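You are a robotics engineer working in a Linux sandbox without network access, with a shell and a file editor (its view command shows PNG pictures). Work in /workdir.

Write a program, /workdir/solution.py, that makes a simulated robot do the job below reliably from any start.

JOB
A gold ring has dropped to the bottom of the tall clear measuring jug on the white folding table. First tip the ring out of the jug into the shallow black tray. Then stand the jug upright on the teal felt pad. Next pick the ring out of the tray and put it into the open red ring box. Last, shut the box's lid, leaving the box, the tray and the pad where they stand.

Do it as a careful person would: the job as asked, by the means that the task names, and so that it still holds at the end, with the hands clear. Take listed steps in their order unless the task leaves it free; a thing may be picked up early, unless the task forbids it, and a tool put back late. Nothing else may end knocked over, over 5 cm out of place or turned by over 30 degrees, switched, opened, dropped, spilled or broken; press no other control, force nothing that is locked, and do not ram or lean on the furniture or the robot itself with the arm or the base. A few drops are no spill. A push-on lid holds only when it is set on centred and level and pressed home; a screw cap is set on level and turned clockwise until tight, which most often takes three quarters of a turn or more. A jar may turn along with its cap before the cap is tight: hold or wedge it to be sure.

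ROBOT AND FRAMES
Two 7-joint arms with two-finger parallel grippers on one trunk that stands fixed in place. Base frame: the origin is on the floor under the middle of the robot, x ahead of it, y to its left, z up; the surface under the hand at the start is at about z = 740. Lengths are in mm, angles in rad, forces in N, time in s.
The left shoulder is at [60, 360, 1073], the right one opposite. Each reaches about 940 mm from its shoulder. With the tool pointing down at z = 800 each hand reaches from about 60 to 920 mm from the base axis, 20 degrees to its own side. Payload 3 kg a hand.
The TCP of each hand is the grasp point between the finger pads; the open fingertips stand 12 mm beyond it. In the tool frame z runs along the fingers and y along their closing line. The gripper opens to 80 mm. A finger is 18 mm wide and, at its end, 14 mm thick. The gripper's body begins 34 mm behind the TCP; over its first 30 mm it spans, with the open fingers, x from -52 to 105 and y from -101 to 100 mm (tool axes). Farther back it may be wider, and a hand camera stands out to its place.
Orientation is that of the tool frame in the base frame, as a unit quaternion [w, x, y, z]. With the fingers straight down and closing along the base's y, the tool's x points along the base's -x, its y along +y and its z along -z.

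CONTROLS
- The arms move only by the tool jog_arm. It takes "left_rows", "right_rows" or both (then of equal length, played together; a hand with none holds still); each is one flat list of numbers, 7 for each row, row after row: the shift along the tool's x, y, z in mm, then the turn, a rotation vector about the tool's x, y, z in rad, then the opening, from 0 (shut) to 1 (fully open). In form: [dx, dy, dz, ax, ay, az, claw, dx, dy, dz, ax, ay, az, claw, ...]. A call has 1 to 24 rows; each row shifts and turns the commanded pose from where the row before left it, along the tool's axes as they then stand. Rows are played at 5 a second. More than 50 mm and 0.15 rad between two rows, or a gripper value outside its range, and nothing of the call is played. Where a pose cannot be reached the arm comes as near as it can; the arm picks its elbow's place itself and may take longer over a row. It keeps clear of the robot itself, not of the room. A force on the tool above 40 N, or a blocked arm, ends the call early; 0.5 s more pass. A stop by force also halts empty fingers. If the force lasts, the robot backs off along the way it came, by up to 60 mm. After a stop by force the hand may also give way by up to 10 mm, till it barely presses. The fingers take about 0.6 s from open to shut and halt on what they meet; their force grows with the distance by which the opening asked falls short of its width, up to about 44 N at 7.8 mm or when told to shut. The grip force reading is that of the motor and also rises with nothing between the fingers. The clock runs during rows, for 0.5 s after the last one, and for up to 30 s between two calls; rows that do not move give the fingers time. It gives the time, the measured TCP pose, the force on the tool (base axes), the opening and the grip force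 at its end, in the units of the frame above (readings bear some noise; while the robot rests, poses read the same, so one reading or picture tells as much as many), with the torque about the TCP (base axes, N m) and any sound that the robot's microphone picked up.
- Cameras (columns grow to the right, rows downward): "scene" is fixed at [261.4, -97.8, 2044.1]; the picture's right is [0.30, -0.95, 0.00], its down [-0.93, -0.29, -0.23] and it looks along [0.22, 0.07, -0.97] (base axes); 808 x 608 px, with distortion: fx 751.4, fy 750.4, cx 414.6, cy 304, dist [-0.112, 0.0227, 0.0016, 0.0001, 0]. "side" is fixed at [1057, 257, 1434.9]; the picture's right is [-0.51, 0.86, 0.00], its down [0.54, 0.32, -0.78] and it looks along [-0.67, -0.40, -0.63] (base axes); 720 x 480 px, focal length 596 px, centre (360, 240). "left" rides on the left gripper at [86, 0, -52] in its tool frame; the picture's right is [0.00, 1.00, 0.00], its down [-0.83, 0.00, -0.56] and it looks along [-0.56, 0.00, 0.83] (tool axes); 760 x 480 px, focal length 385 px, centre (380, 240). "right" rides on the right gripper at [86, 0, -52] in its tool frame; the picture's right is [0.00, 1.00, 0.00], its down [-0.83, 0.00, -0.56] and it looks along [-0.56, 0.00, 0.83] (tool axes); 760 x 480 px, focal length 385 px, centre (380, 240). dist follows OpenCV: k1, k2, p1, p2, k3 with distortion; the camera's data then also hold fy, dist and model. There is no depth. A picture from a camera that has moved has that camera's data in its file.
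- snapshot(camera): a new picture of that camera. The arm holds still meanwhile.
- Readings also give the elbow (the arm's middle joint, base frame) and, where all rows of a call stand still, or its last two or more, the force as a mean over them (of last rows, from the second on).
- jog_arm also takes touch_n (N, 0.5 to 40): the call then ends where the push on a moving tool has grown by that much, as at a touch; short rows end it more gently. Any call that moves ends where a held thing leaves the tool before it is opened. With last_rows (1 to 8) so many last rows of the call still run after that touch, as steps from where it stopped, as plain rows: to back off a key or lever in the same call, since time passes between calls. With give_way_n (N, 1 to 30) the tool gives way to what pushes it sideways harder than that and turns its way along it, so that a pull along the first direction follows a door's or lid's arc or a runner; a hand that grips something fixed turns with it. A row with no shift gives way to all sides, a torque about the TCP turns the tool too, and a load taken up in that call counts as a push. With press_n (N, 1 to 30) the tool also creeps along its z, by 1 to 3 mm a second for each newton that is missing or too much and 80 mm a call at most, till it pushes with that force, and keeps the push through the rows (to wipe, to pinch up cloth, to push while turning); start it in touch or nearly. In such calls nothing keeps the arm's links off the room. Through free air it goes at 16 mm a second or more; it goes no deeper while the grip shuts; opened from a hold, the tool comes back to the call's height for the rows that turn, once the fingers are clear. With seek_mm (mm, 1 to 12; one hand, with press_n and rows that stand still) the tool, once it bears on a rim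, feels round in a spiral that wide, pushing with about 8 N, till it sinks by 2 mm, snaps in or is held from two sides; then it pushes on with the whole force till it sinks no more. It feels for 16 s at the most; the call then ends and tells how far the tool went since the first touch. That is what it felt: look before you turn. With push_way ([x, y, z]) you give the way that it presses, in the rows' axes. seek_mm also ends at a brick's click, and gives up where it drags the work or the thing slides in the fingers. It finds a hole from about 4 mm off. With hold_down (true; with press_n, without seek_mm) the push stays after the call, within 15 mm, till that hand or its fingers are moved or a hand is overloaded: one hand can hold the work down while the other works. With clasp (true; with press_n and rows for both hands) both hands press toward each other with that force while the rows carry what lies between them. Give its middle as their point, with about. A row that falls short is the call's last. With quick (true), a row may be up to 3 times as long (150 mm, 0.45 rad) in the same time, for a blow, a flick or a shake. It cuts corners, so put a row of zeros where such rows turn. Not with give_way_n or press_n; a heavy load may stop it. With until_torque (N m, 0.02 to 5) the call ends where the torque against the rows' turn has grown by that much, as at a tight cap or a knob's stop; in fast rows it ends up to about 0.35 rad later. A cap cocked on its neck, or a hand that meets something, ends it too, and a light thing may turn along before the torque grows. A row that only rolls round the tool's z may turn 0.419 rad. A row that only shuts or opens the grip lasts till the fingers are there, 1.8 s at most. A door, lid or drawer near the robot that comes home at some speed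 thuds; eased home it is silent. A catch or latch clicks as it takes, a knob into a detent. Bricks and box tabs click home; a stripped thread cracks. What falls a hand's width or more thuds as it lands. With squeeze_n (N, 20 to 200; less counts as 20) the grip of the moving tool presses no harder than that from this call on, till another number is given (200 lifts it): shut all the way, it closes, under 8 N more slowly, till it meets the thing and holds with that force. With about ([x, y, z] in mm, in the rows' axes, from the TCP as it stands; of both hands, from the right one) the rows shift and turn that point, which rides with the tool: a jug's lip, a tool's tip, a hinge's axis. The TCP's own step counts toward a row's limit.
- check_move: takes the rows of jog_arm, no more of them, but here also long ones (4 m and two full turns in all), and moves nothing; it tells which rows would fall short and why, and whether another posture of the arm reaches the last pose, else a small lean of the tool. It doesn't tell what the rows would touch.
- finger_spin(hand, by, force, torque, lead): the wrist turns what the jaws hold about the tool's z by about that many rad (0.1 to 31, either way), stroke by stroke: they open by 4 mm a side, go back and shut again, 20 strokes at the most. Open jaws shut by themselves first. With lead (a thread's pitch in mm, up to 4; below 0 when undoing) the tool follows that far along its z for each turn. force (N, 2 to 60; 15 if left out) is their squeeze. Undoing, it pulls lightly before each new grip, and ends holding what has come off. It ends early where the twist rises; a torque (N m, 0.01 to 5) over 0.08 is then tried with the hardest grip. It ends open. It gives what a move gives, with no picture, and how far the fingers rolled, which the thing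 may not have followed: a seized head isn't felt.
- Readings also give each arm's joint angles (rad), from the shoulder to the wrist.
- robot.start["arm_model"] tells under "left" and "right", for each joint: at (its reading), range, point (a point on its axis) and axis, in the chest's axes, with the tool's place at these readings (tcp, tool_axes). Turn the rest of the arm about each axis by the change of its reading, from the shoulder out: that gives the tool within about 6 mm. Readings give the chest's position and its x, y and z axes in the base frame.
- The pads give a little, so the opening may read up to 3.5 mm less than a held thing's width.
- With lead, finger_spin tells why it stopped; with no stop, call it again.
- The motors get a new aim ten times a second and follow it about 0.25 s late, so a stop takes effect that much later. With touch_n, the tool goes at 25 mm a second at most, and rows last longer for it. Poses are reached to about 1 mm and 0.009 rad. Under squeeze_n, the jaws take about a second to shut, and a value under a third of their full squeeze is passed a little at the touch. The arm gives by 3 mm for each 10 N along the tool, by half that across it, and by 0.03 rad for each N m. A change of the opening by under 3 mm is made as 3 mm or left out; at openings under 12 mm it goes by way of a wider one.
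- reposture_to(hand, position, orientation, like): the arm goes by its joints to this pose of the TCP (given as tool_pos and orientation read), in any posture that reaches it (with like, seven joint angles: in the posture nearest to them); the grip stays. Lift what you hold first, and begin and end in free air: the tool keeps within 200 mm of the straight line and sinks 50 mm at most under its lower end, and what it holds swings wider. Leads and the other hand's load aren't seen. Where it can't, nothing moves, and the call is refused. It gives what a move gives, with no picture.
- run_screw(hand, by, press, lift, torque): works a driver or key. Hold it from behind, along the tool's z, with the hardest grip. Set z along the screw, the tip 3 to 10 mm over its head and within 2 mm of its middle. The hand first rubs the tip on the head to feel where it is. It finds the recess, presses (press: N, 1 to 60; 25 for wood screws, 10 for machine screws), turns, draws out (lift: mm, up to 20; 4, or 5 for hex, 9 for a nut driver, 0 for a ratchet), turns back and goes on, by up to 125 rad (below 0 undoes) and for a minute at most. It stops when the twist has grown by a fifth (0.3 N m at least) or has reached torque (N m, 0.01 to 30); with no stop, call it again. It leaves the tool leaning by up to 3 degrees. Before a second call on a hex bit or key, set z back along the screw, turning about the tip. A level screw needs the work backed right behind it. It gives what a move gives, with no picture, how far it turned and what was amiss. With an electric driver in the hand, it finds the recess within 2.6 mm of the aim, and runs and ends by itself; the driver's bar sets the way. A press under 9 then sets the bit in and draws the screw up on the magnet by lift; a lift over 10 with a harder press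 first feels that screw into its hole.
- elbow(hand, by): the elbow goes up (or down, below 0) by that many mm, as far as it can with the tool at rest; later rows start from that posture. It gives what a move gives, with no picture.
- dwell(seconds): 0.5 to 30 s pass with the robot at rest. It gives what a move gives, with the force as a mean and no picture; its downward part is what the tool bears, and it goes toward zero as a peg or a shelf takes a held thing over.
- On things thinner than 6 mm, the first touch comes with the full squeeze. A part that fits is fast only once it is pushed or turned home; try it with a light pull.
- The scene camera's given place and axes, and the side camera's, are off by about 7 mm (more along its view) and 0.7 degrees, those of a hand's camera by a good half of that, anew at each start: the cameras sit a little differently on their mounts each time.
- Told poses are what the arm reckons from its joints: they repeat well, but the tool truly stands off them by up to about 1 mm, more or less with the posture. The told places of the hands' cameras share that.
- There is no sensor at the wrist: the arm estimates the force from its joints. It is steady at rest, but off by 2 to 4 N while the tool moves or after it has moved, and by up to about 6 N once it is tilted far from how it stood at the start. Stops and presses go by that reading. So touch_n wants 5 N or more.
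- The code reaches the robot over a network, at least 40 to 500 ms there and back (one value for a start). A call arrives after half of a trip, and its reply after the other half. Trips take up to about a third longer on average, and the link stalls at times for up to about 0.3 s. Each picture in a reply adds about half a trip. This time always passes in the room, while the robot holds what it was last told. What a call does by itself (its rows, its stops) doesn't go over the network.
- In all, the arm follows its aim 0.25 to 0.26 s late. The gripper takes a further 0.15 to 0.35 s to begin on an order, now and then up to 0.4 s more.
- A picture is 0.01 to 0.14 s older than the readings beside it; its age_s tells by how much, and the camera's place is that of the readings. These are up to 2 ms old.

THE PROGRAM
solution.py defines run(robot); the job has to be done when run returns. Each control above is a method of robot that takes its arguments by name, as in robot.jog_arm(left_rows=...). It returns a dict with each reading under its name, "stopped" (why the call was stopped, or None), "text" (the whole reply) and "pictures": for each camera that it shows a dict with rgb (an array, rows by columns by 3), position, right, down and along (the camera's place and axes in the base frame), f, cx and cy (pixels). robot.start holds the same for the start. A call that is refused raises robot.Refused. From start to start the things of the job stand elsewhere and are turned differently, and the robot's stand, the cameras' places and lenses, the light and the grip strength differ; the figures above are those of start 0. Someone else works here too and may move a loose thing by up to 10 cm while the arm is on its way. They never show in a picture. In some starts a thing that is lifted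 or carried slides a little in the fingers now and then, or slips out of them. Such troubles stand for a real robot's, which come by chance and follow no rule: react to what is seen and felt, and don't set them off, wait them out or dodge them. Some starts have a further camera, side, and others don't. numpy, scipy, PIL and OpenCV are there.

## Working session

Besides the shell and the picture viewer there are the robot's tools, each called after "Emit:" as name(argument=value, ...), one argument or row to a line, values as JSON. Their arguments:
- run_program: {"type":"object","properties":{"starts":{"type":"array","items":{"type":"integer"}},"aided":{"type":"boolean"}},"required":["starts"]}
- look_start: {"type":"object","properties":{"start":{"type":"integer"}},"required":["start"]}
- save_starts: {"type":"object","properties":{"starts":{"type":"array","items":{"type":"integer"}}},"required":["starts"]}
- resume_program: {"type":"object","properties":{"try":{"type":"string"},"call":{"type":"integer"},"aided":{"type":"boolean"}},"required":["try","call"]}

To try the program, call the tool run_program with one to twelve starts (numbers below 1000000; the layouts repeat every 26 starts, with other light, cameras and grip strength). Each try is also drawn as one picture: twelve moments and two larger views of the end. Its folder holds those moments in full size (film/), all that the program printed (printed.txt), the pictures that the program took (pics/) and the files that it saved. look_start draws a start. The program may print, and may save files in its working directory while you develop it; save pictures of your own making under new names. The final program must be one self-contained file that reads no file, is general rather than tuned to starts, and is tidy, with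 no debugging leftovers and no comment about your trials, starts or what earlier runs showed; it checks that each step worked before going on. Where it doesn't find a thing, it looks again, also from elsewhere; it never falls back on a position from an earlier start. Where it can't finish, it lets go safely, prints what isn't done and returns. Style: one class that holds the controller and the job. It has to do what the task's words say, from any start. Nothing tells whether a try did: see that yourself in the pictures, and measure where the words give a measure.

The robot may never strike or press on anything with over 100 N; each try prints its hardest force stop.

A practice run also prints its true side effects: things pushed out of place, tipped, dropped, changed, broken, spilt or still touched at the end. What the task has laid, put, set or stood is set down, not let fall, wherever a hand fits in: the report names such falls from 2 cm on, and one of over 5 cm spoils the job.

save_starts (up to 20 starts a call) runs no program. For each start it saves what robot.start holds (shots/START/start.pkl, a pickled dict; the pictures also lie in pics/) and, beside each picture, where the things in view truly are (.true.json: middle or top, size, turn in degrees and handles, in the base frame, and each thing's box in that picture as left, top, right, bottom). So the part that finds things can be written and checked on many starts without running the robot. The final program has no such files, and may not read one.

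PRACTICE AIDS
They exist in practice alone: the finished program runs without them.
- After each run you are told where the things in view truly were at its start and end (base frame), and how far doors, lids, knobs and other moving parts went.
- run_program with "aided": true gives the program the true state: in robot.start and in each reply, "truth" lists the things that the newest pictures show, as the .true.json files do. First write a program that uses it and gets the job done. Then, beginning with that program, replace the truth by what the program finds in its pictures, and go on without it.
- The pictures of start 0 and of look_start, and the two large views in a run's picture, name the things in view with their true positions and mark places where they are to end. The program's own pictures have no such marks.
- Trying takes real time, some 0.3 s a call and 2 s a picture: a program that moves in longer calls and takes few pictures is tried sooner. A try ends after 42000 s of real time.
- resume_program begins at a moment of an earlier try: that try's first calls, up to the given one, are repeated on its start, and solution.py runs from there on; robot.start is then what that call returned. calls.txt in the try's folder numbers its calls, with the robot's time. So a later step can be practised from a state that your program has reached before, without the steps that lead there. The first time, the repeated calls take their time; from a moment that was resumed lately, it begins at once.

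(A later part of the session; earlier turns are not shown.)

```bash
cd /workdir && cat src/f_job.py | sed -n 1,380p
```

```text
# --------------------------------------------------------------------------------------- job

PARKING = {"left": (380, 560, 1150), "right": (380, -560, 1150)}
SURVEY = {"left": [(390, 110, 1220, 3), (540, 130, 1220, 15), (470, 10, 1220, 18)],
          "right": [(390, -200, 1220, 3), (540, -230, 1220, 15), (480, -100, 1220, 18),
                    (550, -50, 1290, 34), (620, -130, 1240, 34), (560, -200, 1300, 34)]}
SEARCH_SPOTS = [(x, y) for x in (560, 760, 360) for y in (100, -150, -400)]
ARM_MARGIN = 45.0
ATTEMPTS = 10
PAD_PLAY = (15.0, 11.0)
RING_SQUEEZE, RING_CARRY = 20.0, TABLE + 57
THINGS = ("jug", "pad", "tray", "box")
RING_BEDS = {"box": ((BOX_HALF - 6, BOX_HALF - 6), BOX_FLOOR), "tray": (TRAY_HALF, TRAY_FLOOR),
             "pad": (PAD_HALF, PAD_TOP)}
GOOD_MATCH = {"jug": 0.5, "pad": 0.5, "tray": 0.6, "box": 0.55, "ring": 0.68}


class RingJob:
    """Drives the two arms through the job. Each step returns whether it saw that it worked."""

    def __init__(self, robot):
        self.robot = robot
        self.state = dict(robot.start)
        turn = Rotation.from_matrix(np.transpose(self.state["chest axes"])).as_rotvec()
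        chest = frame(self.state["chest position"], turn)
        self.arms = {hand: make_arm(self.state["arm_model"][hand], chest) for hand in HANDS}
        self.asked = {hand: FULL_OPENING for hand in HANDS}
        self.mounts = {}
        self.places = {}
        self.lid = LID_OPEN
        self.clutter = np.empty((0, 3))
        self.busy = None
        self.hold = None
        self.ring = None
        self.ring_spot = None
        self.spare_spot = None
        self.count = Counter()
        self.chosen = []

    # ------------------------------------------------------------------------- readings, moves

    def call(self, control, **arguments):
        reply = getattr(self.robot, control)(**arguments)
        self.state.update(reply)
        if "left the tool" in (reply.get("stopped") or ""):
            self.state.update(self.robot.dwell(seconds=1.5))  # the fingers shut, what fell comes to rest
        return reply

    def tool(self, hand):
        w, x, y, z = self.state[hand + "_orientation"]
        return frame(self.state[hand + "_tool_pos"], Rotation.from_quat([x, y, z, w]).as_rotvec())

    def joints(self, hand):
        return np.array(self.state[hand + "_joint angles"])

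    def width(self, hand):
        return self.state[hand + "_grip_width"]

    def rows(self, hand, path, step, turn):
        rows, here = [], self.tool(hand)
        for goal in path:
            distance, angle = apart(here, goal)
            count = max(math.ceil(distance / step), math.ceil(angle / turn), 1)
            start = here
            for index in range(1, count + 1):
                there = between(start[None], goal[None], index / count)[0]
                change = np.linalg.inv(here) @ there
                rows.append([*change[:3, 3].tolist(), *Rotation.from_matrix(change[:3, :3]).as_rotvec().tolist(),
                             self.asked[hand] / FULL_OPENING])
                here = there
        return rows

    def move(self, hand, path, step=30.0, turn=0.12, **options):
        """Take the tool along straight lines through the poses; tell whether it got to the last."""
        rows = self.rows(hand, path, step, turn)
        for first in range(0, len(rows), 24):
            if self.call("jog_arm", **{hand + "_rows": sum(rows[first:first + 24], [])}, **options)["stopped"]:
                return False
        return apart(self.tool(hand), path[-1])[0] < 6

    def creep(self, hand, goal, force=9.0, step=4.0):
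        """Move slowly till the goal or a touch; tell whether the goal was reached."""
        for _ in range(3):
            before = self.tool(hand)
            if self.move(hand, [goal], step, turn=0.03, touch_n=force):
                return True
            if apart(before, self.tool(hand))[0] < 4:
                break
        return False

    def grip(self, hand, opening, squeeze=200.0):
        self.asked[hand] = float(opening)
        self.call("jog_arm", **{hand + "_rows": [0.0] * 6 + [self.asked[hand] / FULL_OPENING]}, squeeze_n=squeeze)
        return self.width(hand)

    def shot(self, hand):
        self.call("dwell", seconds=0.5)
        return self.call("snapshot", camera=hand)["pictures"][hand], self.tool(hand), self.width(hand)

    def view(self, hand):
        return make_view(*self.shot(hand), self.mounts[hand])

    # -------------------------------------------------------------------------------- planning

    def gaps(self, hand, trail, opening, hold=None, ignore=(), parking=False):
        """For each posture, the least gap to the things, the clutter and the other arm as it will wait.
        The clutter is mapped larger than it is, so a slight overlap with it counts as a very small gap."""
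        other = OTHER[hand]
        arm, joints = self.arms[other], self.joints(other)
        if other != self.busy and not parking:
            joints = postures(arm, frame(PARKING[other])[None] @ pointing_down(0))[0][0]
        things = [whole_arm(arm, joints, self.hold if other == self.busy else None) + (0, 0, 0, ARM_MARGIN)]
        for part, kind in (("jug", "jug"), ("tray", "tray"), ("box", "box"), ("lid", "box")):
            if kind in self.places and part not in ignore and not (part == "jug" and self.hold is not None):
                things.append(thing_balls(part, self.places[kind], self.lid))
        known, mapped = (clearance(self.arms[hand], trail, obstacles, opening, hold)
                         for obstacles in (np.vstack(things), balls(filled(self.clutter), 8)))
        return np.minimum(known, np.maximum(mapped, (mapped + 14) / 4))

    def rank(self, hand, paths, costs, opening, hold=None, ignore=(), from_here=False):
        """The paths that the arm can follow clear of things, as plans, the best first."""
        arm, paths = self.arms[hand], np.array(paths)
        if from_here:
            start = np.tile(self.tool(hand), (len(paths), 1, 1, 1))
            trail, slack = follow(arm, np.tile(self.joints(hand), (len(paths), 1)), np.hstack([start, paths]))
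            steps = np.linspace(trail[:, :-1], trail[:, 1:], 5)[1:]
            trail = steps.transpose(1, 2, 0, 3).reshape(len(paths), -1, 7)
        else:
            joints, first = postures(arm, paths[:, 0])
            trail, slack = follow(arm, joints, paths)
            slack = np.minimum(slack, first)
        usable = np.flatnonzero(slack > 0.02)
        if not len(usable):
            return []
        gaps = self.gaps(hand, trail[usable].reshape(-1, 7), opening, hold, ignore)
        ease = np.minimum(60 * slack, 20) - 8 * np.maximum(np.abs(trail[..., 2]).max(1) - 0.8, 0) - costs
        plans = [SimpleNamespace(hand=hand, index=index, path=list(paths[index]), joints=trail[index, 0],
                                 opening=opening, cost=costs[index], gap=gap,
                                 score=min(gap, 35) + 2 * min(gap, 12) + ease[index])
                 for index, gap in zip(usable, gaps.reshape(len(usable), -1).min(1)) if gap > 0]
        return sorted(plans, key=lambda plan: -plan.score)

    def best(self, plans, purpose):
        if not plans:
            raise RuntimeError(f"there is no clear way to {purpose}")
        return max(plans, key=lambda plan: plan.score)

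    def fresh(self, plans, purpose):
        """The best plan, where one counts for less that is much like an earlier choice."""
        for plan, earlier in itertools.product(plans, self.chosen):
            distance, angle = apart(plan.path[-1], earlier.path[-1])
            plan.score -= 25 * (plan.hand == earlier.hand and distance < 15 and angle < 0.6)
        self.chosen.append(self.best(plans, purpose))
        return self.chosen[-1]

    def reachable(self, plans, purpose):
        """The best of some plans from the present pose that the robot itself finds in reach."""
        for plan in plans[:12]:
            rows = self.rows(plan.hand, plan.path, 400, 0.8)[:24]
            if "short" not in self.robot.check_move(**{plan.hand + "_rows": sum(rows, [])})["text"]:
                return plan
        return self.best(plans, purpose)

    def travel(self, hand, goal, joints, parking=False):
        """Go up, across by the joints and down to the goal, no higher than is needed."""
        if not parking:
            self.park(OTHER[hand])
        arm, ends = self.arms[hand], np.array([self.tool(hand), goal])
        known = np.array([self.joints(hand), joints])
        inward = (arm.points[0] - ends[:, :3, 3]) * (1, 1, 0)
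        inward /= np.linalg.norm(inward, axis=1, keepdims=True)
        ways = []
        levels = (0, 860, 920, 990, 1060, 1130) if self.places else (1120,)
        for level, slant in itertools.product(levels, (0, 0.5, 1)):
            rise = np.maximum(level - ends[:, 2, 3], 0)
            tops = ends.copy()
            tops[:, :3, 3] += rise[:, None] * (Z + slant * inward)
            high, slack = inverse(arm, tops, known, 12)
            trail = np.vstack([np.linspace(known[0], high[0], 6)[1:], np.linspace(high[0], high[1], 60),
                               np.linspace(high[1], known[1], 6)[:-1]])
            gap = self.gaps(hand, trail, self.width(hand), parking=parking).min()
            ways.append((min(gap, 30) - 0.01 * rise.sum() * (1 + slant) - 100 * (slack.min() < 0), tops, high))
        _, tops, high = max(ways, key=lambda way: way[0])
        if apart(tops[0], ends[0])[0] > 3:
            self.move(hand, [tops[0]])
        self.reposture(hand, tops[1], high[1], 2)
        if apart(self.tool(hand), goal)[0] > 5:
            self.move(hand, [goal])

    def reposture(self, hand, goal, joints, splits):
        x, y, z, w = Rotation.from_matrix(goal[:3, :3]).as_quat().tolist()
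        try:
            if self.call("reposture_to", hand=hand, position=goal[:3, 3].tolist(), orientation=[w, x, y, z],
                         like=joints.tolist())["stopped"]:
                raise RuntimeError(f"the {hand} arm was stopped on its way")
        except self.robot.Refused:
            if not splits:
                raise
            halfway = (self.joints(hand) + joints) / 2
            self.reposture(hand, forward(self.arms[hand], halfway[None])[0][0], halfway, splits - 1)
            self.reposture(hand, goal, joints, splits - 1)

    def park(self, hand):
        """Take a hand out of the way, unless it is at work."""
        goal = frame(PARKING[hand]) @ pointing_down(0)
        if hand != self.busy and apart(self.tool(hand), goal)[0] > 20:
            self.travel(hand, goal, postures(self.arms[hand], goal[None])[0][0], parking=True)

    # --------------------------------------------------------------------------------- looking

    def look(self, target, distance, earlier=(), slant=0 * Z):
        """A view down at the target by a free hand, if there is one, from somewhere other than the
        earlier views. It is best turned from the vertical by slant, one way or the other."""
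        options = list(itertools.product((0, 130) if self.busy else (0,), range(0, 360, 30), leans(14, 28, 40)))
        poses = np.array([aimed(target, distance + extra, yaw * DEG, lean) for extra, yaw, lean in options])
        cameras = poses @ CAMERA
        costs = np.array([60 * np.linalg.norm([lean - slant, lean + slant], axis=1).min() + 0.15 * extra
                          for extra, _, lean in options])
        for view in filter(None, earlier):
            shift, angle = apart(cameras, view.pose)
            costs += 0.4 * np.maximum(120 - shift, 0) + 10 * np.maximum(1 - angle, 0)
        if self.busy:
            around = target + np.vstack([circle(radius, 0)[::4] for radius in (30, 80)])
            blockers = whole_arm(self.arms[self.busy], self.joints(self.busy), self.hold)
            costs += 150 * hidden_share(cameras[:, :3, 3], around, blockers)
        plans = [plan for hand in HANDS if hand != self.busy
                 for plan in self.rank(hand, poses[:, None], costs, self.width(hand))]
        plans.sort(key=lambda plan: 2 * np.abs(plan.joints - self.joints(plan.hand)).sum() - plan.score)
        for plan in plans[:20:4]:
            try:
                self.travel(plan.hand, plan.path[0], plan.joints)
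            except self.robot.Refused:
                continue
            return self.view(plan.hand)
        return None

    def match(self, view, kind):
        """The score and the place of the best match for a thing. In doubt, it has stayed where it was."""
        if kind not in self.places:
            return find_thing(view, kind, self.lid)
        if kind == "jug":
            view = copy.copy(view)
            view.pose = raised(view.pose, TABLE - self.jug_pose()[2, 3])
        near, anywhere = refine(view, kind, [self.places[kind]], self.lid), find_thing(view, kind, self.lid)
        return near if near[0] > anywhere[0] - 0.03 else anywhere

    def note(self, kind, score, place):
        """Keep a thing's place if the match is good, or fair and where the thing was seen before."""
        again = kind in self.places and np.linalg.norm((place - self.places[kind]) * (1, 1, 60)) < 7
        if score < GOOD_MATCH[kind] * (0.7 if again else 1):
            return False
        self.places[kind] = place
        self.clutter = without(self.clutter, kind, place)
        return True

    def looks(self, kind, earlier=(), slant=0 * Z):
        """Views of where a thing was last seen, from different sides, and then of all the table."""
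        height, distance = {"jug": (90, 340), "box": (40, 300)}.get(kind, (0, 380))
        views = list(earlier)
        for spot in ([self.places[kind][:2]] * 3 if kind in self.places else []) + SEARCH_SPOTS:
            view = self.look(np.r_[spot, TABLE + height], distance + 70 * bool(views), views[-2:], slant)
            if view:
                views.append(view)
                yield view

    def find(self, kind, earlier=()):
        """Note where a thing stands, and give the view that shows it. A doubtful match gets a closer look."""
        for view in self.looks(kind, earlier):
            score, place = self.match(view, kind)
            if self.note(kind, score, place):
                return view
            if score > 0.7 * GOOD_MATCH[kind]:
                view = self.look(np.r_[place[:2], TABLE + 50], 360, [view])
                if view and self.note(kind, *self.match(view, kind)):
                    return view
        raise RuntimeError(f"the {kind} can't be found")

    def stayed(self, kind, tolerance):
        """Whether the other hand's camera finds the thing where the busy hand is heading."""
        before = self.places[kind]
        self.find(kind)
        self.park(OTHER[self.busy])
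        turned = math.sin(self.places[kind][2] - before[2])
        return np.linalg.norm((self.places[kind] - before)[:2]) < tolerance and abs(turned) < 0.15

    def box_stayed(self, hand):
        """Whether the hand's own camera shows the box close to its place, which is then refined."""
        return self.note("box", *refine(self.view(hand), "box", [self.places["box"]], self.lid, 0.45))

    def survey(self):
        """Find the things and map the clutter, each time from slightly different stations."""
        views, offset = [], 12 * min(self.count["survey"], 2) * heading(2.4 * self.count["survey"])
        self.count["survey"] += 1
        for hand, stations in SURVEY.items():
            shots = []
            for *position, tilt in stations:
                pose = aimed(position + offset, 0, 0, -tilt * DEG * Y)
                self.travel(hand, pose, postures(self.arms[hand], pose[None])[0][0])
                shots.append(self.shot(hand))
            if hand not in self.mounts:
                self.mounts[hand] = calibrate([picture for picture, _, _ in shots], self.width(hand))
            views += [make_view(*shot, self.mounts[hand]) for shot in shots]
        for kind in THINGS:
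            self.note(kind, *max((self.match(view, kind) for view in views[:7]), key=lambda match: match[0]))
        self.clutter = find_clutter(views, self.places)
        for kind in THINGS:
            if kind not in self.places:
                self.find(kind)
        if self.spare_spot is None:
            self.spare_spot = self.places["jug"]
        return True

    # ------------------------------------------------------------------------------------- jug

    def jug_pose(self):
        if self.hold is not None:
            return self.tool(self.busy) @ np.linalg.inv(self.hold)
        jug = on_table(self.places["jug"])
        return raised(jug, PAD_TOP * ("pad" in self.places and within(self.places["pad"], PAD_HALF, jug[:3, 3])))

    def holding_jug(self):
        """Whether the jug is still between the fingers; if not, the hand backs off and looks for it."""
        if self.hold is not None and self.width(self.busy) < HANDLE_WIDTH - 8:
            self.places["jug"] = place_of(self.jug_pose())
            self.release(self.busy, 66)
            self.find("jug")
        return self.hold is not None

    def hold_kept(self):
        """Whether the jug still sits in the fingers as noted; if it has turned in them, that is noted."""
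        if not self.holding_jug():
            return False
        slide = jug_slide(self.view(self.busy), self.jug_pose())
        if slide is not None:
            self.hold = np.linalg.inv(slide) @ self.hold
        return slide is None

    def release(self, hand, opening):
        self.grip(hand, opening)
        self.busy = self.hold = None
        self.move(hand, [backed(self.tool(hand), 70)], step=18)

    def pours(self, start, hold):
        """Paths of the tool that take the jug from a pose to the tray, upright for a share of the way,
        then tip it and bring it back to a safe tilt."""
        tray, extra = self.places["tray"], 8 * min(self.count["pour"], 2)
        paths, costs = [], []
        for yaw, lift, share in itertools.product(np.arange(0, 360, 15) * DEG, (45, 75, 145), (0, 0.7)):
            pour, lifted = pour_path(tray, yaw, lift, extra), no_lower(start, TABLE + lift)
            carried = frame(share * (pour[0] - lifted)[:3, 3] * (1, 1, 0)) @ lifted
            paths.append([lifted, carried, *pour, pour[1], pour[0]] @ hold)
            costs.append(12 * math.sin(yaw - tray[2]) ** 2 + 0.3 * lift - 20 * share + 5 * apart(start, pour[0])[1])
        return np.array(paths), np.array(costs)

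    def set_downs(self, start, hold, spot=None):
        """Paths of the tool that take the jug from a pose to its stand on the pad, or else on a spot
        of the table, and leave it."""
        (x, y, _), height = (self.places["pad"], PAD_TOP) if spot is None else (spot, 0)
        paths, costs = [], []
        for yaw, lift in itertools.product(np.arange(0, 360, 15) * DEG, (55, 85, 145, 180)):
            stand = on_table((x, y, yaw), height)
            paths.append([no_lower(start, TABLE + lift) @ hold, raised(stand, lift) @ hold, stand @ hold,
                          backed(stand @ hold, 70)])
            costs.append(0.15 * lift + 5 * apart(start, stand)[1])
        return np.array(paths), np.array(costs)

    def take_jug(self, errands):
        """Take the jug by its handle, with a hand and a hold that suit the errand."""
        jug, plans = self.jug_pose(), []
        for hand, side, lean in itertools.product(HANDS, (0, math.pi), (45, 30, 58)):
            hold = frame(JUG_HOLD) @ pointing_down(side, -lean * DEG * Y)
            paths, costs = errands(jug, hold)
            approach = np.tile([backed(jug @ hold, 70), jug @ hold], (len(paths), 1, 1, 1))
            for plan in self.rank(hand, np.hstack([approach, paths]), costs + 0.4 * abs(lean - 45),
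                                  HANDLE_WIDTH, hold, ignore=["jug"])[:1]:
                plan.hold = hold
                plans.append(plan)
        plan = self.best(plans, "take the jug")
```

```bash
cd /workdir && cat src/f_job.py | sed -n 380,762p
```

```text
        plan = self.best(plans, "take the jug")
        self.grip(plan.hand, 66)
        self.travel(plan.hand, plan.path[0], plan.joints)
        self.busy = plan.hand
        if not self.stayed("jug", 12):
            self.busy = None
            return False
        if self.creep(plan.hand, self.jug_pose() @ plan.hold):
            if abs(self.grip(plan.hand, 0) - HANDLE_WIDTH) < 4:
                self.hold = plan.hold
                return True
        self.release(plan.hand, 66)
        self.find("jug")
        return False

    def carry(self, errands, purpose, *details):
        """The best path of the tool for the held jug, from where it is now."""
        self.park(OTHER[self.busy])
        paths, costs = errands(self.jug_pose(), self.hold, *details)
        plans = self.rank(self.busy, paths, costs, HANDLE_WIDTH, self.hold, from_here=True)
        return self.reachable(plans, purpose).path

    def pour(self):
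        """Tip the jug over the tray, and tell whether it got that far."""
        if not self.holding_jug() and not self.take_jug(self.pours):
            return False
        hand, path = self.busy, self.carry(self.pours, "tip the jug over the tray")
        arrived = self.move(hand, path[:3], step=22, turn=0.08)
        if not (self.hold_kept() and arrived and self.stayed("tray", 10)):
            return False
        self.ring_spot = self.places["tray"][:2]
        self.count["pour"] += 1
        if self.move(hand, path[3:5], step=14, turn=0.08):
            self.move(hand, path[5:8], step=5, turn=0.03, touch_n=14)
        if self.holding_jug():
            self.move(hand, path[8:], step=22, turn=0.1)
        return True

    def empty_jug(self):
        """Pour the ring into the tray. A ring that misses the tray is fetched into it."""
        if self.ring is None and not self.pour():
            return False
        if self.ring_in("tray"):
            return True
        if self.ring_astray():
            self.let_go()
            if self.take_ring():
                self.set_ring_down(self.places["tray"])
            return self.ring_in("tray")
        self.ring = None
        return False

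    def set_jug_down(self, spot=None):
        """Stand the held jug on the pad, or else on a spot of the table; tell whether it was let go there."""
        hand, path = self.busy, self.carry(self.set_downs, "set the jug down", spot)
        arrived = self.move(hand, path[:2], step=22, turn=0.08)
        if not (self.hold_kept() and arrived and (spot is not None or self.stayed("pad", 6))):
            return False
        self.move(hand, [raised(path[2], 20)], step=15)
        self.creep(hand, raised(path[2], -8), force=5)
        self.places["jug"] = place_of(self.jug_pose())
        self.release(hand, 60)
        return True

    def jug_on_pad(self):
        self.note("pad", *self.match(self.find("jug"), "pad"))
        return within(self.places["pad"], PAD_PLAY, self.jug_pose()[:3, 3])

    def stand_jug(self):
        return (self.holding_jug() or self.take_jug(self.set_downs)) and self.set_jug_down() and self.jug_on_pad()

    # ------------------------------------------------------------------------------------ ring

    def rings(self, view, spot, reach, floor, clutter=()):
        """The rings in a view, less the box's gold clasp, a ring still in the jug and gold on the clutter."""
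        clasp = apply(on_table(self.places["box"]) @ lid_frame(self.lid), [3 * Z - 64 * X])
        decoys = np.vstack([balls(clasp, 15), balls(apply(self.jug_pose(), circle(18, 12)[::8]), 28), *clutter])
        return [ring for ring in find_rings(view, spot, reach, floor)
                if not hidden_share(view.pose[None, :3, 3], ring.middle[None], decoys)[0]]

    def bed(self, point):
        """What lies under a point, and the height of its floor."""
        for kind, (half, floor) in RING_BEDS.items():
            if within(self.places[kind], half, point):
                return kind, floor
        return "table", 0.0

    def ring_in(self, kind):
        """Whether one of three looks shows the ring in the tray, or in the box; it is then noted."""
        (half, floor), views = RING_BEDS[kind], []
        for _ in range(3):
            views.append(self.find(kind, views))
            for ring in self.rings(views[-1], self.places[kind], 1.3 * half[0] + 15, floor):
                if self.bed(ring.middle)[0] == kind:
                    self.ring = ring
                    return True
        return False

    def ring_at(self, spot):
        """Whether two looks from different sides show the ring lying at one point near a spot; it is then noted."""
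        views, rings = [], []
        for _ in range(3):
            views.append(self.look(spot, 280, views))
            for ring in self.rings(views[-1], spot, 35, self.bed(spot)[1])[:1] if views[-1] else []:
                if any(np.linalg.norm(ring.middle - other.middle) < 6 for other in rings):
                    self.ring = ring
                    return True
                rings.append(ring)
        return False

    def ring_astray(self):
        """Whether a search of the table, outward from where the ring was last, finds it."""
        spots = sorted([self.ring_spot, *SEARCH_SPOTS], key=lambda spot: np.linalg.norm(spot - self.ring_spot))
        for slant, spot in itertools.product((0 * Z, 28 * DEG * X), spots):
            view = self.look(np.r_[spot, TABLE], 380, slant=slant)
            if view and any(self.ring_at(glimpse.middle)
                            for glimpse in self.rings(view, spot, 250, 0, balls(self.clutter, 20))):
                return True
        return False

    def picks(self, hand):
        """Plans to pinch the ring beside its gem, with no wall of the tray between the fingers or
        between the hand's camera and the ring."""
        ring, tray = self.ring, on_table(self.places["tray"])
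        local, inside = unapply(tray, ring.middle)[:2], self.bed(ring.middle)[0] == "tray"
        spare = TRAY_HALF - np.abs(local)
        spot = ring.middle - inside * tray[:3, :2] @ (np.sign(local) * np.maximum(np.clip(19 - spare, 0, 2), 15 - spare))
        rim, plans = thing_balls("tray", self.places["tray"], self.lid), []
        for opening in (42, 32):
            paths, costs = [], []
            for yaw, lean in itertools.product(range(0, 360, 10), (0, -15, 15, -28, 28)):
                tool = pointing_down(self.places["tray"][2] + yaw * DEG) @ spin(lean * DEG * Y)
                pinch = tips_at(tool, opening, spot, ring.floor + 2.5, 0.45)
                tips = pinch[:3, 3] + tip_corners(tool, opening)
                if all(within(self.places["tray"], TRAY_HALF, tip) == inside for tip in tips):
                    paths.append([raised(pinch, 55), raised(pinch, 25), pinch])
                    hidden = hidden_share((paths[-1][0] @ CAMERA)[None, :3, 3], ring.middle[None], rim + (0, 0, 0, 9))[0]
                    costs.append(abs(lean) + 2 * (42 - opening) + 25 * (abs(tool[:3, 1] @ ring.gem) > 0.55) + 20 * hidden)
            plans += self.rank(hand, paths, costs, opening) if paths else []
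        return plans

    def deposits(self, hand, width):
        """Plans to bring the pinched ring to the box's mouth, clear of the lid."""
        box = self.places["box"]
        paths, costs = [], []
        for yaw, lean, height in itertools.product(range(0, 360, 15), leans(10, 20, 30, 40), (1, 10, 21)):
            tool = spin(box[2] * Z) @ pointing_down(yaw * DEG, lean)
            mouth = tips_at(tool, width, apply(on_table(box), -3 * X), BOX_RIM + height)
            paths.append([frame(-15 * heading(box[2])) @ backed(mouth, 50), backed(mouth, 20), mouth])
            costs.append(3 * (apply(mouth, TIP * Z)[2] - TABLE - BOX_RIM) + 10 * np.linalg.norm(lean) + 45 * (height > 10))
        return self.rank(hand, paths, costs, width + 5, ignore=["box"])

    def topple_ring(self):
        """Tip the ring from its edge onto its face with the shut fingers; tell whether there was room for that."""
        ring, bed, paths, costs = self.ring, self.bed(self.ring.middle)[0], [], []
        height = BOX_RIM + 3 if bed == "box" else ring.floor + 13
        for way, yaw, lean in itertools.product((ring.axis, -ring.axis), np.arange(4) * math.pi / 2, leans(20)):
            tool = pointing_down(math.atan2(way[1], way[0]) + yaw, lean)
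            corners = tip_corners(tool, 0)
            front = ((corners - corners.mean(0)) @ way).max()
            start, end = (tips_at(tool, 0, ring.middle + (shift - front) * way, height) for shift in (-11, 10))
            landing = ring.middle + 17 * way + circle(RING_OUTER + 2, 0)[::4]
            astray = np.mean([self.bed(point)[0] != bed for point in landing])
            if bed == "box" or not astray:
                paths.append([raised(start, 50), start, end, raised(end, 50)])
                costs.append(6 * np.ptp(corners[:, 2]) + 40 * astray)
        plans = [plan for hand in HANDS if paths for plan in self.rank(hand, paths, costs, 0)]
        if not plans:
            return False
        plan = self.fresh(plans, "lay the ring flat")
        self.grip(plan.hand, 0)
        self.travel(plan.hand, plan.path[0], plan.joints)
        _, start, end, away = plan.path
        if self.move(plan.hand, [raised(start, 20)], step=12) and self.creep(plan.hand, start, force=7):
            self.move(plan.hand, [end], step=4)
        self.move(plan.hand, [away], step=12)
        return True

    def ring_shift(self, hand):
        """The small shift from the ring's noted place to where the hand over it sees it, if it does.
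        A ring that seems to lie otherwise than noted is partly hidden, and gives no better place."""
        for ring in self.rings(self.view(hand), self.ring.middle, 30, self.ring.floor):
            if np.linalg.norm(ring.middle - self.ring.middle) < 14:
                return frame((ring.middle - self.ring.middle) * (ring.flat == self.ring.flat))
        return None

    def take_ring(self):
        """Pinch the noted ring, if possible with a hand that also reaches the box."""
        onward = {hand: self.deposits(hand, 2 * RING_OUTER) for hand in HANDS}
        if not any(onward.values()):
            raise RuntimeError("there is no clear way into the box")
        plans = [plan for hand in HANDS for plan in self.picks(hand)]
        for plan in plans:
            plan.score += max((deposit.score - 3 * np.abs(deposit.joints - plan.joints).sum()
                               for deposit in onward[plan.hand][:20]), default=-1000)
        plan = self.fresh(plans, "pick up the ring")
        hand = plan.hand
        self.grip(hand, plan.opening)
        self.travel(hand, plan.path[0], plan.joints)
        shift = self.ring_shift(hand)
        if shift is None:
            return False
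        _, close, pinch = shift @ plan.path
        self.move(hand, [close], step=12)
        if self.creep(hand, pinch, force=7):
            self.grip(hand, 0, RING_SQUEEZE)
        self.move(hand, [no_lower(close, RING_CARRY)], step=12)
        self.busy = hand
        return self.holding_ring()

    def holding_ring(self):
        """Whether the ring is still between the fingers; if it has left them, the spot is noted."""
        if self.busy and self.hold is None and not (self.asked[self.busy] == 0 and self.width(self.busy) > 3):
            self.ring_spot, self.busy = self.tool(self.busy)[:2, 3], None
        return self.busy is not None and self.hold is None

    def carry_ring(self, plans, purpose):
        """Take the held ring to the start of one of some plans, by the lowest straight way that is
        clear or else by the joints, and give that plan's path."""
        hand, best = self.busy, self.best(plans, purpose)
        self.park(OTHER[hand])
        here, paths, costs = self.tool(hand), [], []
        for plan, extra in itertools.product(plans[:80], (0, 30, 70)):
            paths.append([no_lower(here, RING_CARRY + extra), no_lower(plan.path[0], RING_CARRY + extra), *plan.path])
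            costs.append(plan.cost + 0.3 * extra + 3 * apart(here, plan.path[0])[1])
        ways = self.rank(hand, paths, costs, best.opening, ignore=["box"], from_here=True)
        if ways and ways[0].score > best.score - 35:
            path = self.reachable(ways, purpose).path
            self.move(hand, path[:3], step=25, turn=0.1)
            return path[2:]
        self.travel(hand, best.path[0], best.joints)
        return best.path

    def lay_ring(self, hand, above, close, end):
        """Take the ring down from above, and let it go if the fingers get to the end."""
        if self.move(hand, [close], step=12):
            self.creep(hand, end, force=7)
        if apart(self.tool(hand), end)[0] < 8:
            self.grip(hand, self.width(hand) + 5, RING_SQUEEZE)
        self.move(hand, [close, above], step=12)

    def set_ring_down(self, spot):
        """Lay the held ring in the tray or on the table."""
        hand, width, floor = self.busy, self.width(self.busy), self.bed(on_table(spot)[:3, 3])[1]
        options = list(itertools.product(np.arange(0, 360, 30) * DEG, leans(15, 30)))
        ends = [tips_at(pointing_down(*option), width, spot, floor + 5) for option in options]
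        plans = self.rank(hand, [[raised(end, 50), raised(end, 20), end] for end in ends],
                          [60 * np.linalg.norm(lean) for _, lean in options], width + 5)
        path = self.carry_ring(plans, "lay the ring down")
        if self.holding_ring():
            self.lay_ring(hand, *path)

    def bring_ring(self):
        """Lay the held ring in the box, or else where the jug first stood, for the other hand."""
        hand, planned = self.busy, on_table(self.places["box"])
        plans = self.deposits(hand, self.width(hand))
        if not plans:
            self.set_ring_down(self.spare_spot)
            return
        path = self.carry_ring(plans, "bring the ring to the box")
        if self.holding_ring() and apart(self.tool(hand), path[0])[0] < 8:
            if self.box_stayed(hand) or self.stayed("box", 6):
                self.lay_ring(hand, *on_table(self.places["box"]) @ np.linalg.inv(planned) @ path)

    def box_ring(self):
        """Put the ring flat into the box. A ring on its edge is first laid flat, if need be in the tray's middle."""
        if not self.holding_ring():
            if not (self.ring_in("tray") or self.ring_in("box") or self.ring_astray()):
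                raise RuntimeError("the ring can't be found")
            self.ring_spot = self.ring.middle[:2]
            if not self.ring.flat:
                if not self.topple_ring() and self.take_ring():
                    self.set_ring_down(self.places["tray"])
                return False
            if self.bed(self.ring.middle)[0] == "box":
                return True
            if not self.take_ring():
                return False
        self.bring_ring()
        return not self.holding_ring() and self.ring_in("box") and self.ring.flat

    # ------------------------------------------------------------------------------------- lid

    def push_lid(self):
        """Take the lid one stage further, and tell whether it was then felt and seen to be shut."""
        box, steep, home = on_table(self.places["box"]), self.lid > LID_STEEP, False
        pushes, paths, costs = [], [], []
        for yaw, lean in itertools.product(np.arange(0, 360, 15) * DEG, leans(10, 20, 30)):
            tool = pointing_down(yaw, lean)
            push = lid_path(tool, self.lid, 2 + min(self.count["roll"], 2))
            if push:
                pushes.append(push)
                paths.append(box @ np.array([raised(push[0], 45), push[0], push[len(push) // 2], push[-1]]))
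                costs.append(15 * math.cos(yaw) ** 2 + 30 * np.linalg.norm(lean) + 400 * steep * max(tool[0, 2], 0) ** 2)
        plans = [plan for hand in HANDS for plan in self.rank(hand, paths, costs, 0, ignore=["box", "lid"])]
        plan = self.fresh(plans, "shut the lid")
        hand = plan.hand
        self.grip(hand, 0)
        self.travel(hand, plan.path[0], plan.joints)
        if self.box_stayed(hand):
            push = on_table(self.places["box"]) @ pushes[plan.index]
            self.move(hand, [raised(push[0], 10)], step=10)
            if steep:
                self.move(hand, push, step=6)
                self.count["roll"] += 1
            elif self.move(hand, [*push[:-3], raised(push[-1], 7)], step=6, touch_n=20):
                home = self.press(hand, push[-1])
            self.move(hand, [raised(self.tool(hand), 60)], step=12)
        self.grip(hand, FULL_OPENING)
        return self.find_lid() < 15 * DEG and home

    def press(self, hand, goal):
        """Press down, harder if need be, and tell whether the tool stopped at the goal's height."""
        for force in (9, 22):
            self.creep(hand, raised(goal, -12), force, step=1.5)
            if abs(self.tool(hand)[2, 3] - goal[2, 3]) < 3.5:
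                return True
        return False

    def find_lid(self):
        """Look at the box, and note its place and how far its lid stands open."""
        angles = np.linspace(0, LID_OPEN, 11)
        for view in self.looks("box", slant=40 * DEG * heading(self.places["box"][2])):
            matches = [refine(view, "box", [self.places["box"]], angle) for angle in angles]
            if max(score for score, _ in matches) < GOOD_MATCH["box"]:
                matches = [find_thing(view, "box", angle) for angle in angles]
            best = np.argmax([score for score, _ in matches])
            if self.note("box", *matches[best]):
                self.lid = angles[best]
                return self.lid
        raise RuntimeError("the box can't be found")

    def shut_lid(self):
        if self.lid > LID_STEEP:
            self.push_lid()
        return self.lid <= LID_STEEP and self.push_lid()

    # ------------------------------------------------------------------------------- whole job

    def let_go(self):
        """Stand a held jug where it was taken from, or lay a held ring in the tray, and take the hands away."""
        if self.holding_jug():
            in_the_way = self.ring and np.linalg.norm((self.ring.middle - self.places["jug"])[:2]) < 130
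            self.set_jug_down(None if in_the_way else self.places["jug"])
        if self.holding_ring():
            self.set_ring_down(self.places["tray"])
        free = not (self.holding_jug() or self.holding_ring())
        for hand in HANDS:
            self.park(hand)
        return free

    def manage(self, step):
        """Try a step till it has worked. Where it gets stuck, the hands let go and look over the table anew."""
        stuck = 0
        for _ in range(ATTEMPTS):
            try:
                if stuck and self.let_go() and step != self.survey:
                    self.survey()
                if step():
                    return True
                stuck = 0
            except Exception as trouble:
                print("Held up:", trouble)
                stuck += 1
                if stuck == 3:
                    break
        return False

    def run(self):
        steps = [(self.survey, "find the things"),
                 (self.empty_jug, "tip the ring into the tray"),
                 (self.stand_jug, "stand the jug on the pad"),
                 (self.box_ring, "put the ring into the box"),
                 (self.shut_lid, "shut the lid"),
                 (lambda: self.jug_on_pad() or self.stand_jug(), "see that the jug still stands on the pad")]
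        undone = [name for _, name in itertools.dropwhile(lambda step: self.manage(step[0]), steps)]
        if not self.manage(self.let_go):
            undone.append("take the hands away")
        print("Not done: " + "; ".join(undone) if undone else "The job is done.")


def run(robot):
    RingJob(robot).run()
```

```bash
cd /workdir && cat src/b_vision.py src/c_vision2.py
```

```text
# ------------------------------------------------------------------------------------ vision

def project(view, points):
    local = unapply(view.pose, points)
    depth = np.maximum(local[..., 2], 1e-3)
    return (local[..., 0] + 1j * local[..., 1]) / depth * view.focus + view.centre


def sample(image, pixels):
    """The image's values at a 2-d array of pixels, and zero outside of it."""
    if np.iscomplexobj(image):
        return sample(image.real.copy(), pixels) + 1j * sample(image.imag.copy(), pixels)
    where = np.clip(np.dstack([pixels.real, pixels.imag]), -9, 9999).astype(np.float32)
    return np.vstack([cv2.remap(image, where[first:first + 30000], None, cv2.INTER_LINEAR)
                      for first in range(0, len(where), 30000)])


def polygon(pixels):
    return np.c_[pixels.real, pixels.imag].astype(np.float32)


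def cover(view, pose, block):
    """Mark the part of a view that shows a block as not free."""
    corners = project(view, apply(pose, grid(*(block + [[-1.5], [1.5]]).T)))
    cv2.fillConvexPoly(view.free, cv2.convexHull(polygon(corners)).astype(np.int32), 0)


def make_view(picture, tool, opening, mount):
    """A hand camera's picture with its white balanced, its pose, and the part free of fingers."""
    rgb = picture["rgb"].astype(np.float32)
    view = SimpleNamespace(pose=tool @ mount, focus=picture["f"], free=np.ones(rgb.shape[:2], np.float32),
                           centre=complex(picture["cx"] - 0.5, picture["cy"] - 0.5))
    for block in finger_blocks(opening):
        cover(view, tool, block)
    colours = rgb[::4, ::4][view.free[::4, ::4] > 0]
    light = colours.min(1)
    white = np.median(colours[light >= 0.8 * np.percentile(light, 95)], axis=0)
    view.rgb = rgb / np.maximum(white, 1)
    return view


def calibrate(pictures, opening):
    """The camera's pose on the hand, from where it shows the dark tips of the open fingers.
    In the brightest of several pictures, these stand out from whatever lies behind them."""
    view = make_view(pictures[0], np.eye(4), opening, CAMERA)
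    grey = cv2.GaussianBlur(np.max([picture["rgb"].mean(2, np.float32) for picture in pictures], 0), (0, 0), 0.7)
    seams = np.array([np.linspace(*ends, 12) for ends in TIP_SEAMS]) + (opening / 2) * Y
    seams = np.vstack([seams, seams * (1, -1, 1)])
    lines = project(view, seams)
    normals = -1j * (lines[:, -1] - lines[:, 0]) * np.sign(seams[:, 0, 1])
    points, normals = seams.reshape(-1, 3), np.repeat(normals / np.abs(normals), 12)

    def pixels(error):
        view.pose = frame(error[:3]) @ frame(CAMERA[:3, 3], error[3:]) @ frame(-CAMERA[:3, 3]) @ CAMERA
        return project(view, points)

    light, span = np.log(grey + 20), np.arange(-20, 20.1, 1.0)
    shifts = grid(span, span, span)
    shown = project(view, points - shifts[:, None])
    outer, inner = sample(light, shown + 3 * normals), sample(light, shown - 3 * normals)
    steps = np.clip(outer - inner, -0.5, 0.5) * (np.minimum(outer, inner) > math.log(20))
    error = np.r_[shifts[np.argmax(steps.mean(1) - 1e-4 * (shifts ** 2).sum(1))], 0, 0, 0]
    spread = np.repeat([4.0, 0.005], 3)
    for reach in (6, 4):
        offsets = np.arange(-reach, reach + 0.1, 0.25)
        profile = sample(grey, pixels(error)[:, None] + normals[:, None] * offsets)
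        rise = profile[:, 4:] - profile[:, :-4]
        clear = (profile.min(1) > 0) & (rise.max(1) > 4)
        rise = np.maximum(rise - 0.6 * rise.max(1, keepdims=True), 0) + 1e-9
        edges = pixels(error) + normals * (rise @ offsets[2:-2]) / rise.sum(1)
        error = least_squares(lambda e: np.r_[clear * ((pixels(e) - edges) / normals).real / 2, e / spread],
                              error, x_scale=spread, loss="soft_l1").x
    pixels(error)
    return view.pose


def plan_points(area, step, height):
    """A level grid of points with x down its rows and y along its columns."""
    xs, ys = np.meshgrid(np.arange(area[0], area[1], step), np.arange(area[2], area[3], step),
                         indexing="ij")
    return np.dstack([xs, ys, np.full_like(xs, height)])


def peaks(score, window, count):
    tops = np.argwhere(score == maximum_filter(score, window))
    return [tuple(top) for top in tops[np.argsort(-score[tuple(tops.T)])[:count]]]


def tint(view, kind):
    """A one-channel picture in which the thing stands out."""
    red, green, blue = np.moveaxis(view.rgb, 2, 0)
    if kind == "pad":
        return np.minimum(green, blue) - red
    if kind == "box":
        return red - green - 2 * np.abs(green - blue)
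    if kind == "ring":
        return np.minimum(red - blue, 2 * (green - blue)) / (red + 0.08)
    return -0.4 * np.log(view.rgb.mean(2) + 0.1)


def edge_field(image, free, blur, kind):
    """Edge directions as complex numbers of size up to 1. Clear glass has no darker side, so for
    the jug their angles are doubled, and much fainter edges count."""
    smooth = cv2.GaussianBlur(image, (0, 0), blur)
    slope = (cv2.Sobel(smooth, -1, 1, 0) + 1j * cv2.Sobel(smooth, -1, 0, 1)) * (blur / 8)
    size = np.abs(slope) + 1e-9
    if kind == "jug":
        return (free * slope ** 2 / (size * (size + 0.003))).astype(np.complex64)
    return (free * slope / (size + 0.02)).astype(np.complex64)


def outline(view, kind, place, lid):
    """Points and directions, in the thing's frame, of the edges that the view should show."""
    if kind == "jug":
        lines = [strokes(line, spacing, False) for line, spacing in zip(jug_lines(), (4, 1.5, 1.5))]
        return [np.vstack(part) for part in zip(*lines)]
    pose = on_table(place)
    parts = solids(kind, lid)
    shown = [polygon(project(view, apply(pose, part))) for part in parts]
    hulls = [cv2.convexHull(corners, returnPoints=False)[:, 0] for corners in shown]
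    lines = []
    for index, part in enumerate(parts):
        points, directions = strokes(part[hulls[index]], 4)
        bare = np.ones(len(points), bool)
        if len(parts) == 2:
            cover = shown[1 - index][hulls[1 - index]]
            bare = np.array([cv2.pointPolygonTest(cover, pixel, True) < -2
                             for pixel in polygon(project(view, apply(pose, points))).tolist()])
        lines.append((points[bare], directions[bare]))
    return [np.vstack(part) for part in zip(*lines)]


def edge_fit(view, field, kind, poses, points, directions, share):
    """How well the picture's edges bear out an outline at each of some poses.
    It costs nothing that part of the outline is out of sight, as long as this share is seen."""
    def pixels(local):
        return project(view, local @ poses[:, :3, :3].transpose(0, 2, 1) + poses[:, None, :3, 3])

    here = pixels(points)
    inward = 1j * (pixels(points + directions) - here)
    inward /= np.abs(inward) + 1e-9
    fit = (sample(field, here) * inward.conj() ** (2 if kind == "jug" else 1)).real
    return fit.mean(1) / np.maximum(sample(view.free, here).mean(1), share)


def agreement(view, field, kind, places, lid, share):
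    """How well the picture's edges bear out the thing at each of some neighbouring places."""
    points, directions = outline(view, kind, places.mean(0), lid)
    if len(points) < 20:
        return np.zeros(len(places))
    return edge_fit(view, field, kind, np.array([on_table(place) for place in places]), points, directions, share)


def jug_slide(view, jug):
    """The turn about the grip, in the jug's frame, that the holding hand's camera clearly shows, if any."""
    lines = [strokes(circle(*size), 2, False) for size in ((JUG_FOOT - 1.5, 1), (JUG_RIM, JUG_HEIGHT - 1))]
    options = grid(np.arange(-35, 35.1, 0.5) * DEG, (-2, 0, 2), (-1, 0, 1))
    poses = np.array([jug @ frame(JUG_HOLD, angle * Y) @ frame((x, y, 0) - JUG_HOLD) for angle, x, y in options])
    field = edge_field(tint(view, "jug"), view.free, 1.5, "jug")
    scores = edge_fit(view, field, "jug", poses, *(np.vstack(part) for part in zip(*lines)), 0.5)
    angle = options[scores.argmax(), 0]
    if abs(angle) > 4 * DEG and scores.max() > scores[np.abs(options[:, 0] - angle) > 4 * DEG].max() + 0.08:
        return frame(JUG_HOLD, angle * Y) @ frame(-JUG_HOLD)
    return None


def guesses(view, kind):
    """Rough places at which the picture, seen as a plan, has an outline like the thing's top."""
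    top, step, yaws, count = {
        "jug": (circle(JUG_RIM, JUG_HEIGHT), 2.0, [0.0], 3),
        "pad": (rounded(PAD_HALF, 8, 5), 4.0, np.arange(0, 180, 7.5) * DEG, 2),
        "tray": (rounded(TRAY_HALF, 10, 18), 4.0, np.arange(0, 180, 5) * DEG, 5),
        "box": (rounded((BOX_HALF, BOX_HALF), 8, 22), 4.0, np.arange(0, 90, 15) * DEG, 3)}[kind]
    plan = plan_points(AREA, step, TABLE + top[0, 2])
    pixels = project(view, plan)
    free = cv2.erode(sample(view.free, pixels), np.ones((7, 7)))
    field = edge_field(sample(cv2.GaussianBlur(tint(view, kind), (0, 0), 0.8), pixels), free, 1.0, kind)
    points, directions = strokes(top, step)
    reach = int(np.linalg.norm(points[:, :2], axis=1).max() / step) + 2
    scores = []
    for yaw in yaws:
        cells = np.round(apply(spin(yaw * Z), points)[:, :2] / step).astype(int) + reach
        inward = apply(spin((yaw + math.pi / 2) * Z), directions) @ (1j, 1, 0)
        kernel = np.zeros((2 * reach + 1,) * 2, np.complex64)
        kernel[tuple(cells.T)] = inward ** (2 if kind == "jug" else 1)
        scores.append(sum(cv2.filter2D(part(field).copy(), -1, part(kernel).copy(),
                                       borderType=cv2.BORDER_CONSTANT) for part in (np.real, np.imag)))
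    scores = np.array(scores)
    return [np.r_[plan[cell][:2], yaws[scores.argmax(0)[cell]]]
            for cell in peaks(scores.max(0), int(40 / step), count)]


def refine(view, kind, starts, lid, share=0.9):
    """The score (0 to 1) and the place of the best match near any of some starting places."""
    image = tint(view, kind)
    pixel = np.linalg.norm(on_table(starts[0])[:3, 3] - view.pose[:3, 3]) / view.focus
    size = {"box": 45.0, "jug": 70.0}.get(kind, 100.0)
    for step in (3.0, 1.2, 0.4):
        blur = max(step / pixel, 1.0)
        field = edge_field(image, view.free, min(blur, 1.5) if kind == "jug" else blur, kind)
        moves = grid(*[np.arange(-2, 3) * step] * 3) / (1, 1, size)
        scores = np.array([agreement(view, field, kind, start + moves, lid, share) for start in starts])
        start, move = np.unravel_index(scores.argmax(), scores.shape)
        starts = [starts[start] + moves[move]]
    return scores.max(), starts[0]


def find_thing(view, kind, lid=LID_OPEN):
    """The score and the place of the best match for jug, pad, tray or box anywhere in the view."""
    turns = np.arange(0, 360, 15 if kind in ("jug", "box") else 360) * DEG
    return max((refine(view, kind, guess + np.outer(turns, Z), lid) for guess in guesses(view, kind)),
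               key=lambda match: match[0])


def fit_ring(view, gold, spot, floor):
    """The ring, flat or on its edge, whose shape best matches the gold near a spot on a floor,
    with the way in which its green gem points."""
    step, size = 0.5, 40
    centre = np.r_[spot[:2], TABLE + floor + RING_HEIGHT]
    plan = plan_points(np.repeat(spot[:2], 2) + 32 * np.array([-1, 1, -1, 1]), step, centre[2])
    seen = sample(gold, project(view, plan))
    radius, angle, height = grid(np.linspace(RING_INNER, RING_OUTER, 9), np.arange(0, 360, 2) * DEG,
                                 np.linspace(-0.5, 0.5, 9) * RING_HEIGHT).T
    body = radius[:, None] * heading(angle) + height[:, None] * Z
    eye, rings = view.pose[:3, 3], []
    for axis in [Z, *heading(np.arange(0, 180, 12) * DEG)]:
        flat = axis[2] == 1
        middle = np.r_[spot[:2], TABLE + floor + (RING_HEIGHT / 2 if flat else RING_OUTER)]
        rays = apply(frame(middle, np.cross(Z, axis) * math.pi / 2), body) - eye
        shadow = eye + rays * (centre[2] - eye[2]) / rays[:, 2:]
        cells = np.clip(np.round((shadow - centre)[:, :2] / step).astype(int) + size, 0, 2 * size)
        shape = np.zeros((2 * size + 1,) * 2, np.float32)
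        np.maximum.at(shape, tuple(cells.T), np.where(rays[:, 2] > rays[:, 2].max() - 1 - 99 * (not flat), 1, 0.6))
        shape = cv2.GaussianBlur(cv2.morphologyEx(shape, cv2.MORPH_CLOSE, np.ones((3, 3))), (0, 0), 1.5)
        scores = cv2.matchTemplate(seen, shape, cv2.TM_CCOEFF_NORMED)
        row, column = np.unravel_index(scores.argmax(), scores.shape)
        shift = (plan[row + size, column + size] - centre) * (middle[2] - eye[2]) / (centre[2] - eye[2])
        rings.append(SimpleNamespace(score=scores.max(), middle=middle + shift, axis=axis, flat=flat, floor=floor))
    ring = max(rings, key=lambda ring: ring.score)
    ways = heading(np.arange(0, 360, 10) * DEG)
    green = sample(view.rgb[..., 1] - view.rgb[..., 0], project(view, ring.middle + ways[:, None] * [[13], [14.5]]))
    ring.gem = ways[green.sum(1).argmax()]
    return ring


def find_rings(view, spot, reach, floor):
    """The rings that the view shows on a level floor around a spot, the best match first."""
    plan = plan_points(np.repeat(spot[:2], 2) + reach * np.array([-1, 1, -1, 1]), 1.0, TABLE + floor + RING_HEIGHT)
    gold = np.clip(cv2.GaussianBlur(tint(view, "ring"), (0, 0), 0.6) * view.free, 0, 0.4)
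    patches = (sample(gold, project(view, plan)) > 0.22).astype(np.uint8)
    _, _, sizes, middles = cv2.connectedComponentsWithStats(cv2.morphologyEx(patches, cv2.MORPH_CLOSE, np.ones((9, 9))))
    rings = [fit_ring(view, gold, plan[round(row), round(column)], floor)
             for (*_, width, height, area), (column, row) in zip(sizes[1:], middles[1:])
             if area > 50 and 13 < max(width, height) < 42]
    return sorted((ring for ring in rings if ring.score > GOOD_MATCH["ring"]), key=lambda ring: -ring.score)


def texture(view):
    """A half-size picture of the fine detail alone, and its camera matrix."""
    light = np.log(cv2.resize(cv2.GaussianBlur(view.rgb, (0, 0), 0.8), None, fx=0.5, fy=0.5,
                              interpolation=cv2.INTER_AREA) + 0.15)
    free = cv2.erode(view.free, np.ones((13, 13)))[::2, ::2]
    detail = (light - cv2.GaussianBlur(light, (0, 0), 2.5)) * free[..., None]
    centre = view.centre / 2 - 0.25 - 0.25j
    return detail, np.array([[view.focus / 2, 0, centre.real], [0, view.focus / 2, centre.imag], [0, 0, 1]])


def relief(views):
    """Points above the table that the first view shows and the others bear out at the same height."""
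    def dot(a, b):
        return cv2.blur(cv2.transform(a * b, np.ones((1, 3))), (7, 7))

    (detail, lens), *others = [texture(view) for view in views]
    origin, to_ray = views[0].pose[:3, 3], views[0].pose[:3, :3] @ np.linalg.inv(lens)
    energy = dot(detail, detail)
    drops = 1 / np.linspace(1 / (origin[2] - TABLE - 330), 1 / origin[2], 110)
    likeness = np.ones((len(drops),) + energy.shape, np.float32)
    for level, drop in enumerate(drops):
        for view, (seen, other_lens) in zip(views[1:], others):
            shift = np.eye(3) - np.outer(origin - view.pose[:3, 3], Z) / drop
            warped = cv2.warpPerspective(seen, other_lens @ view.pose[:3, :3].T @ shift @ to_ray, energy.shape[::-1],
                                         flags=cv2.INTER_LINEAR | cv2.WARP_INVERSE_MAP)
            likeness[level] = np.minimum(likeness[level], 2 * dot(detail, warped) / (energy + dot(warped, warped) + 2e-4))
    best = likeness.argmax(0)
    rivals = np.where(np.abs(np.arange(len(drops))[:, None, None] - best) > 4, likeness, 0).max(0)
    marked = (detail ** 2).sum(2) > 0.5 * energy
    rows, columns = np.nonzero(marked & (likeness.max(0) > np.maximum(rivals + 0.15, 0.6)))
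    rays = np.c_[columns, rows, np.ones(len(rows))] @ to_ray.T
    points = origin - rays / rays[:, 2:] * drops[best[rows, columns], None]
    return points[(points[:, 2] > TABLE + 45) & (rays[:, 2] < -0.2)]


def shows_bare(view, points):
    """Whether the view shows nothing but the even white of the table at each point."""
    light = np.log(cv2.GaussianBlur(view.rgb.min(2), (0, 0), 1.5) * view.free + 0.05)
    low, high = cv2.erode(light, np.ones((7, 7))), cv2.dilate(light, np.ones((7, 7)))
    return sample(np.float32((high - low < 0.06) & (low > -0.5)), project(view, points)[:, None])[:, 0] > 0.5


def find_clutter(views, places):
    """Points on whatever else stands on the table, from views that were taken in threes."""
    for view, (kind, place) in itertools.product(views, places.items()):
        for block in BULK[kind]:
            cover(view, on_table(place), np.array(block))
    clouds = [relief(group[first:] + group[:first])
              for group in zip(views[::3], views[1::3], views[2::3]) for first in range(3)]
    points = np.vstack(clouds)
    votes = sum(cKDTree(cloud).query_ball_point(points, 10, return_length=True) >= 3 for cloud in clouds)
    points = points[votes >= 2]
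    points = points[~np.any([shows_bare(view, points) for view in views], 0)]
    points = np.unique(np.round(points / 12), axis=0) * 12
    return points[cKDTree(points).query_ball_point(points, 40, return_length=True) >= 5]


def without(clutter, kind, place):
    """The clutter less the points that lie on a known thing or just over it."""
    local = unapply(on_table(place), clutter)
    return clutter[np.min([block_gap(local, np.add(block, [0 * Z, 50 * Z])) for block in BULK[kind]], 0) > 12]


def filled(clutter):
    """The points together with all that lies under them."""
    below = (clutter[:, None] - np.arange(0, 400, 12)[:, None] * Z).reshape(-1, 3)
    below = below[(below[:, 2] > TABLE + 20) & (below[:, 2] % 24 == 0)]
    return np.unique(np.vstack([clutter, below]), axis=0)
```

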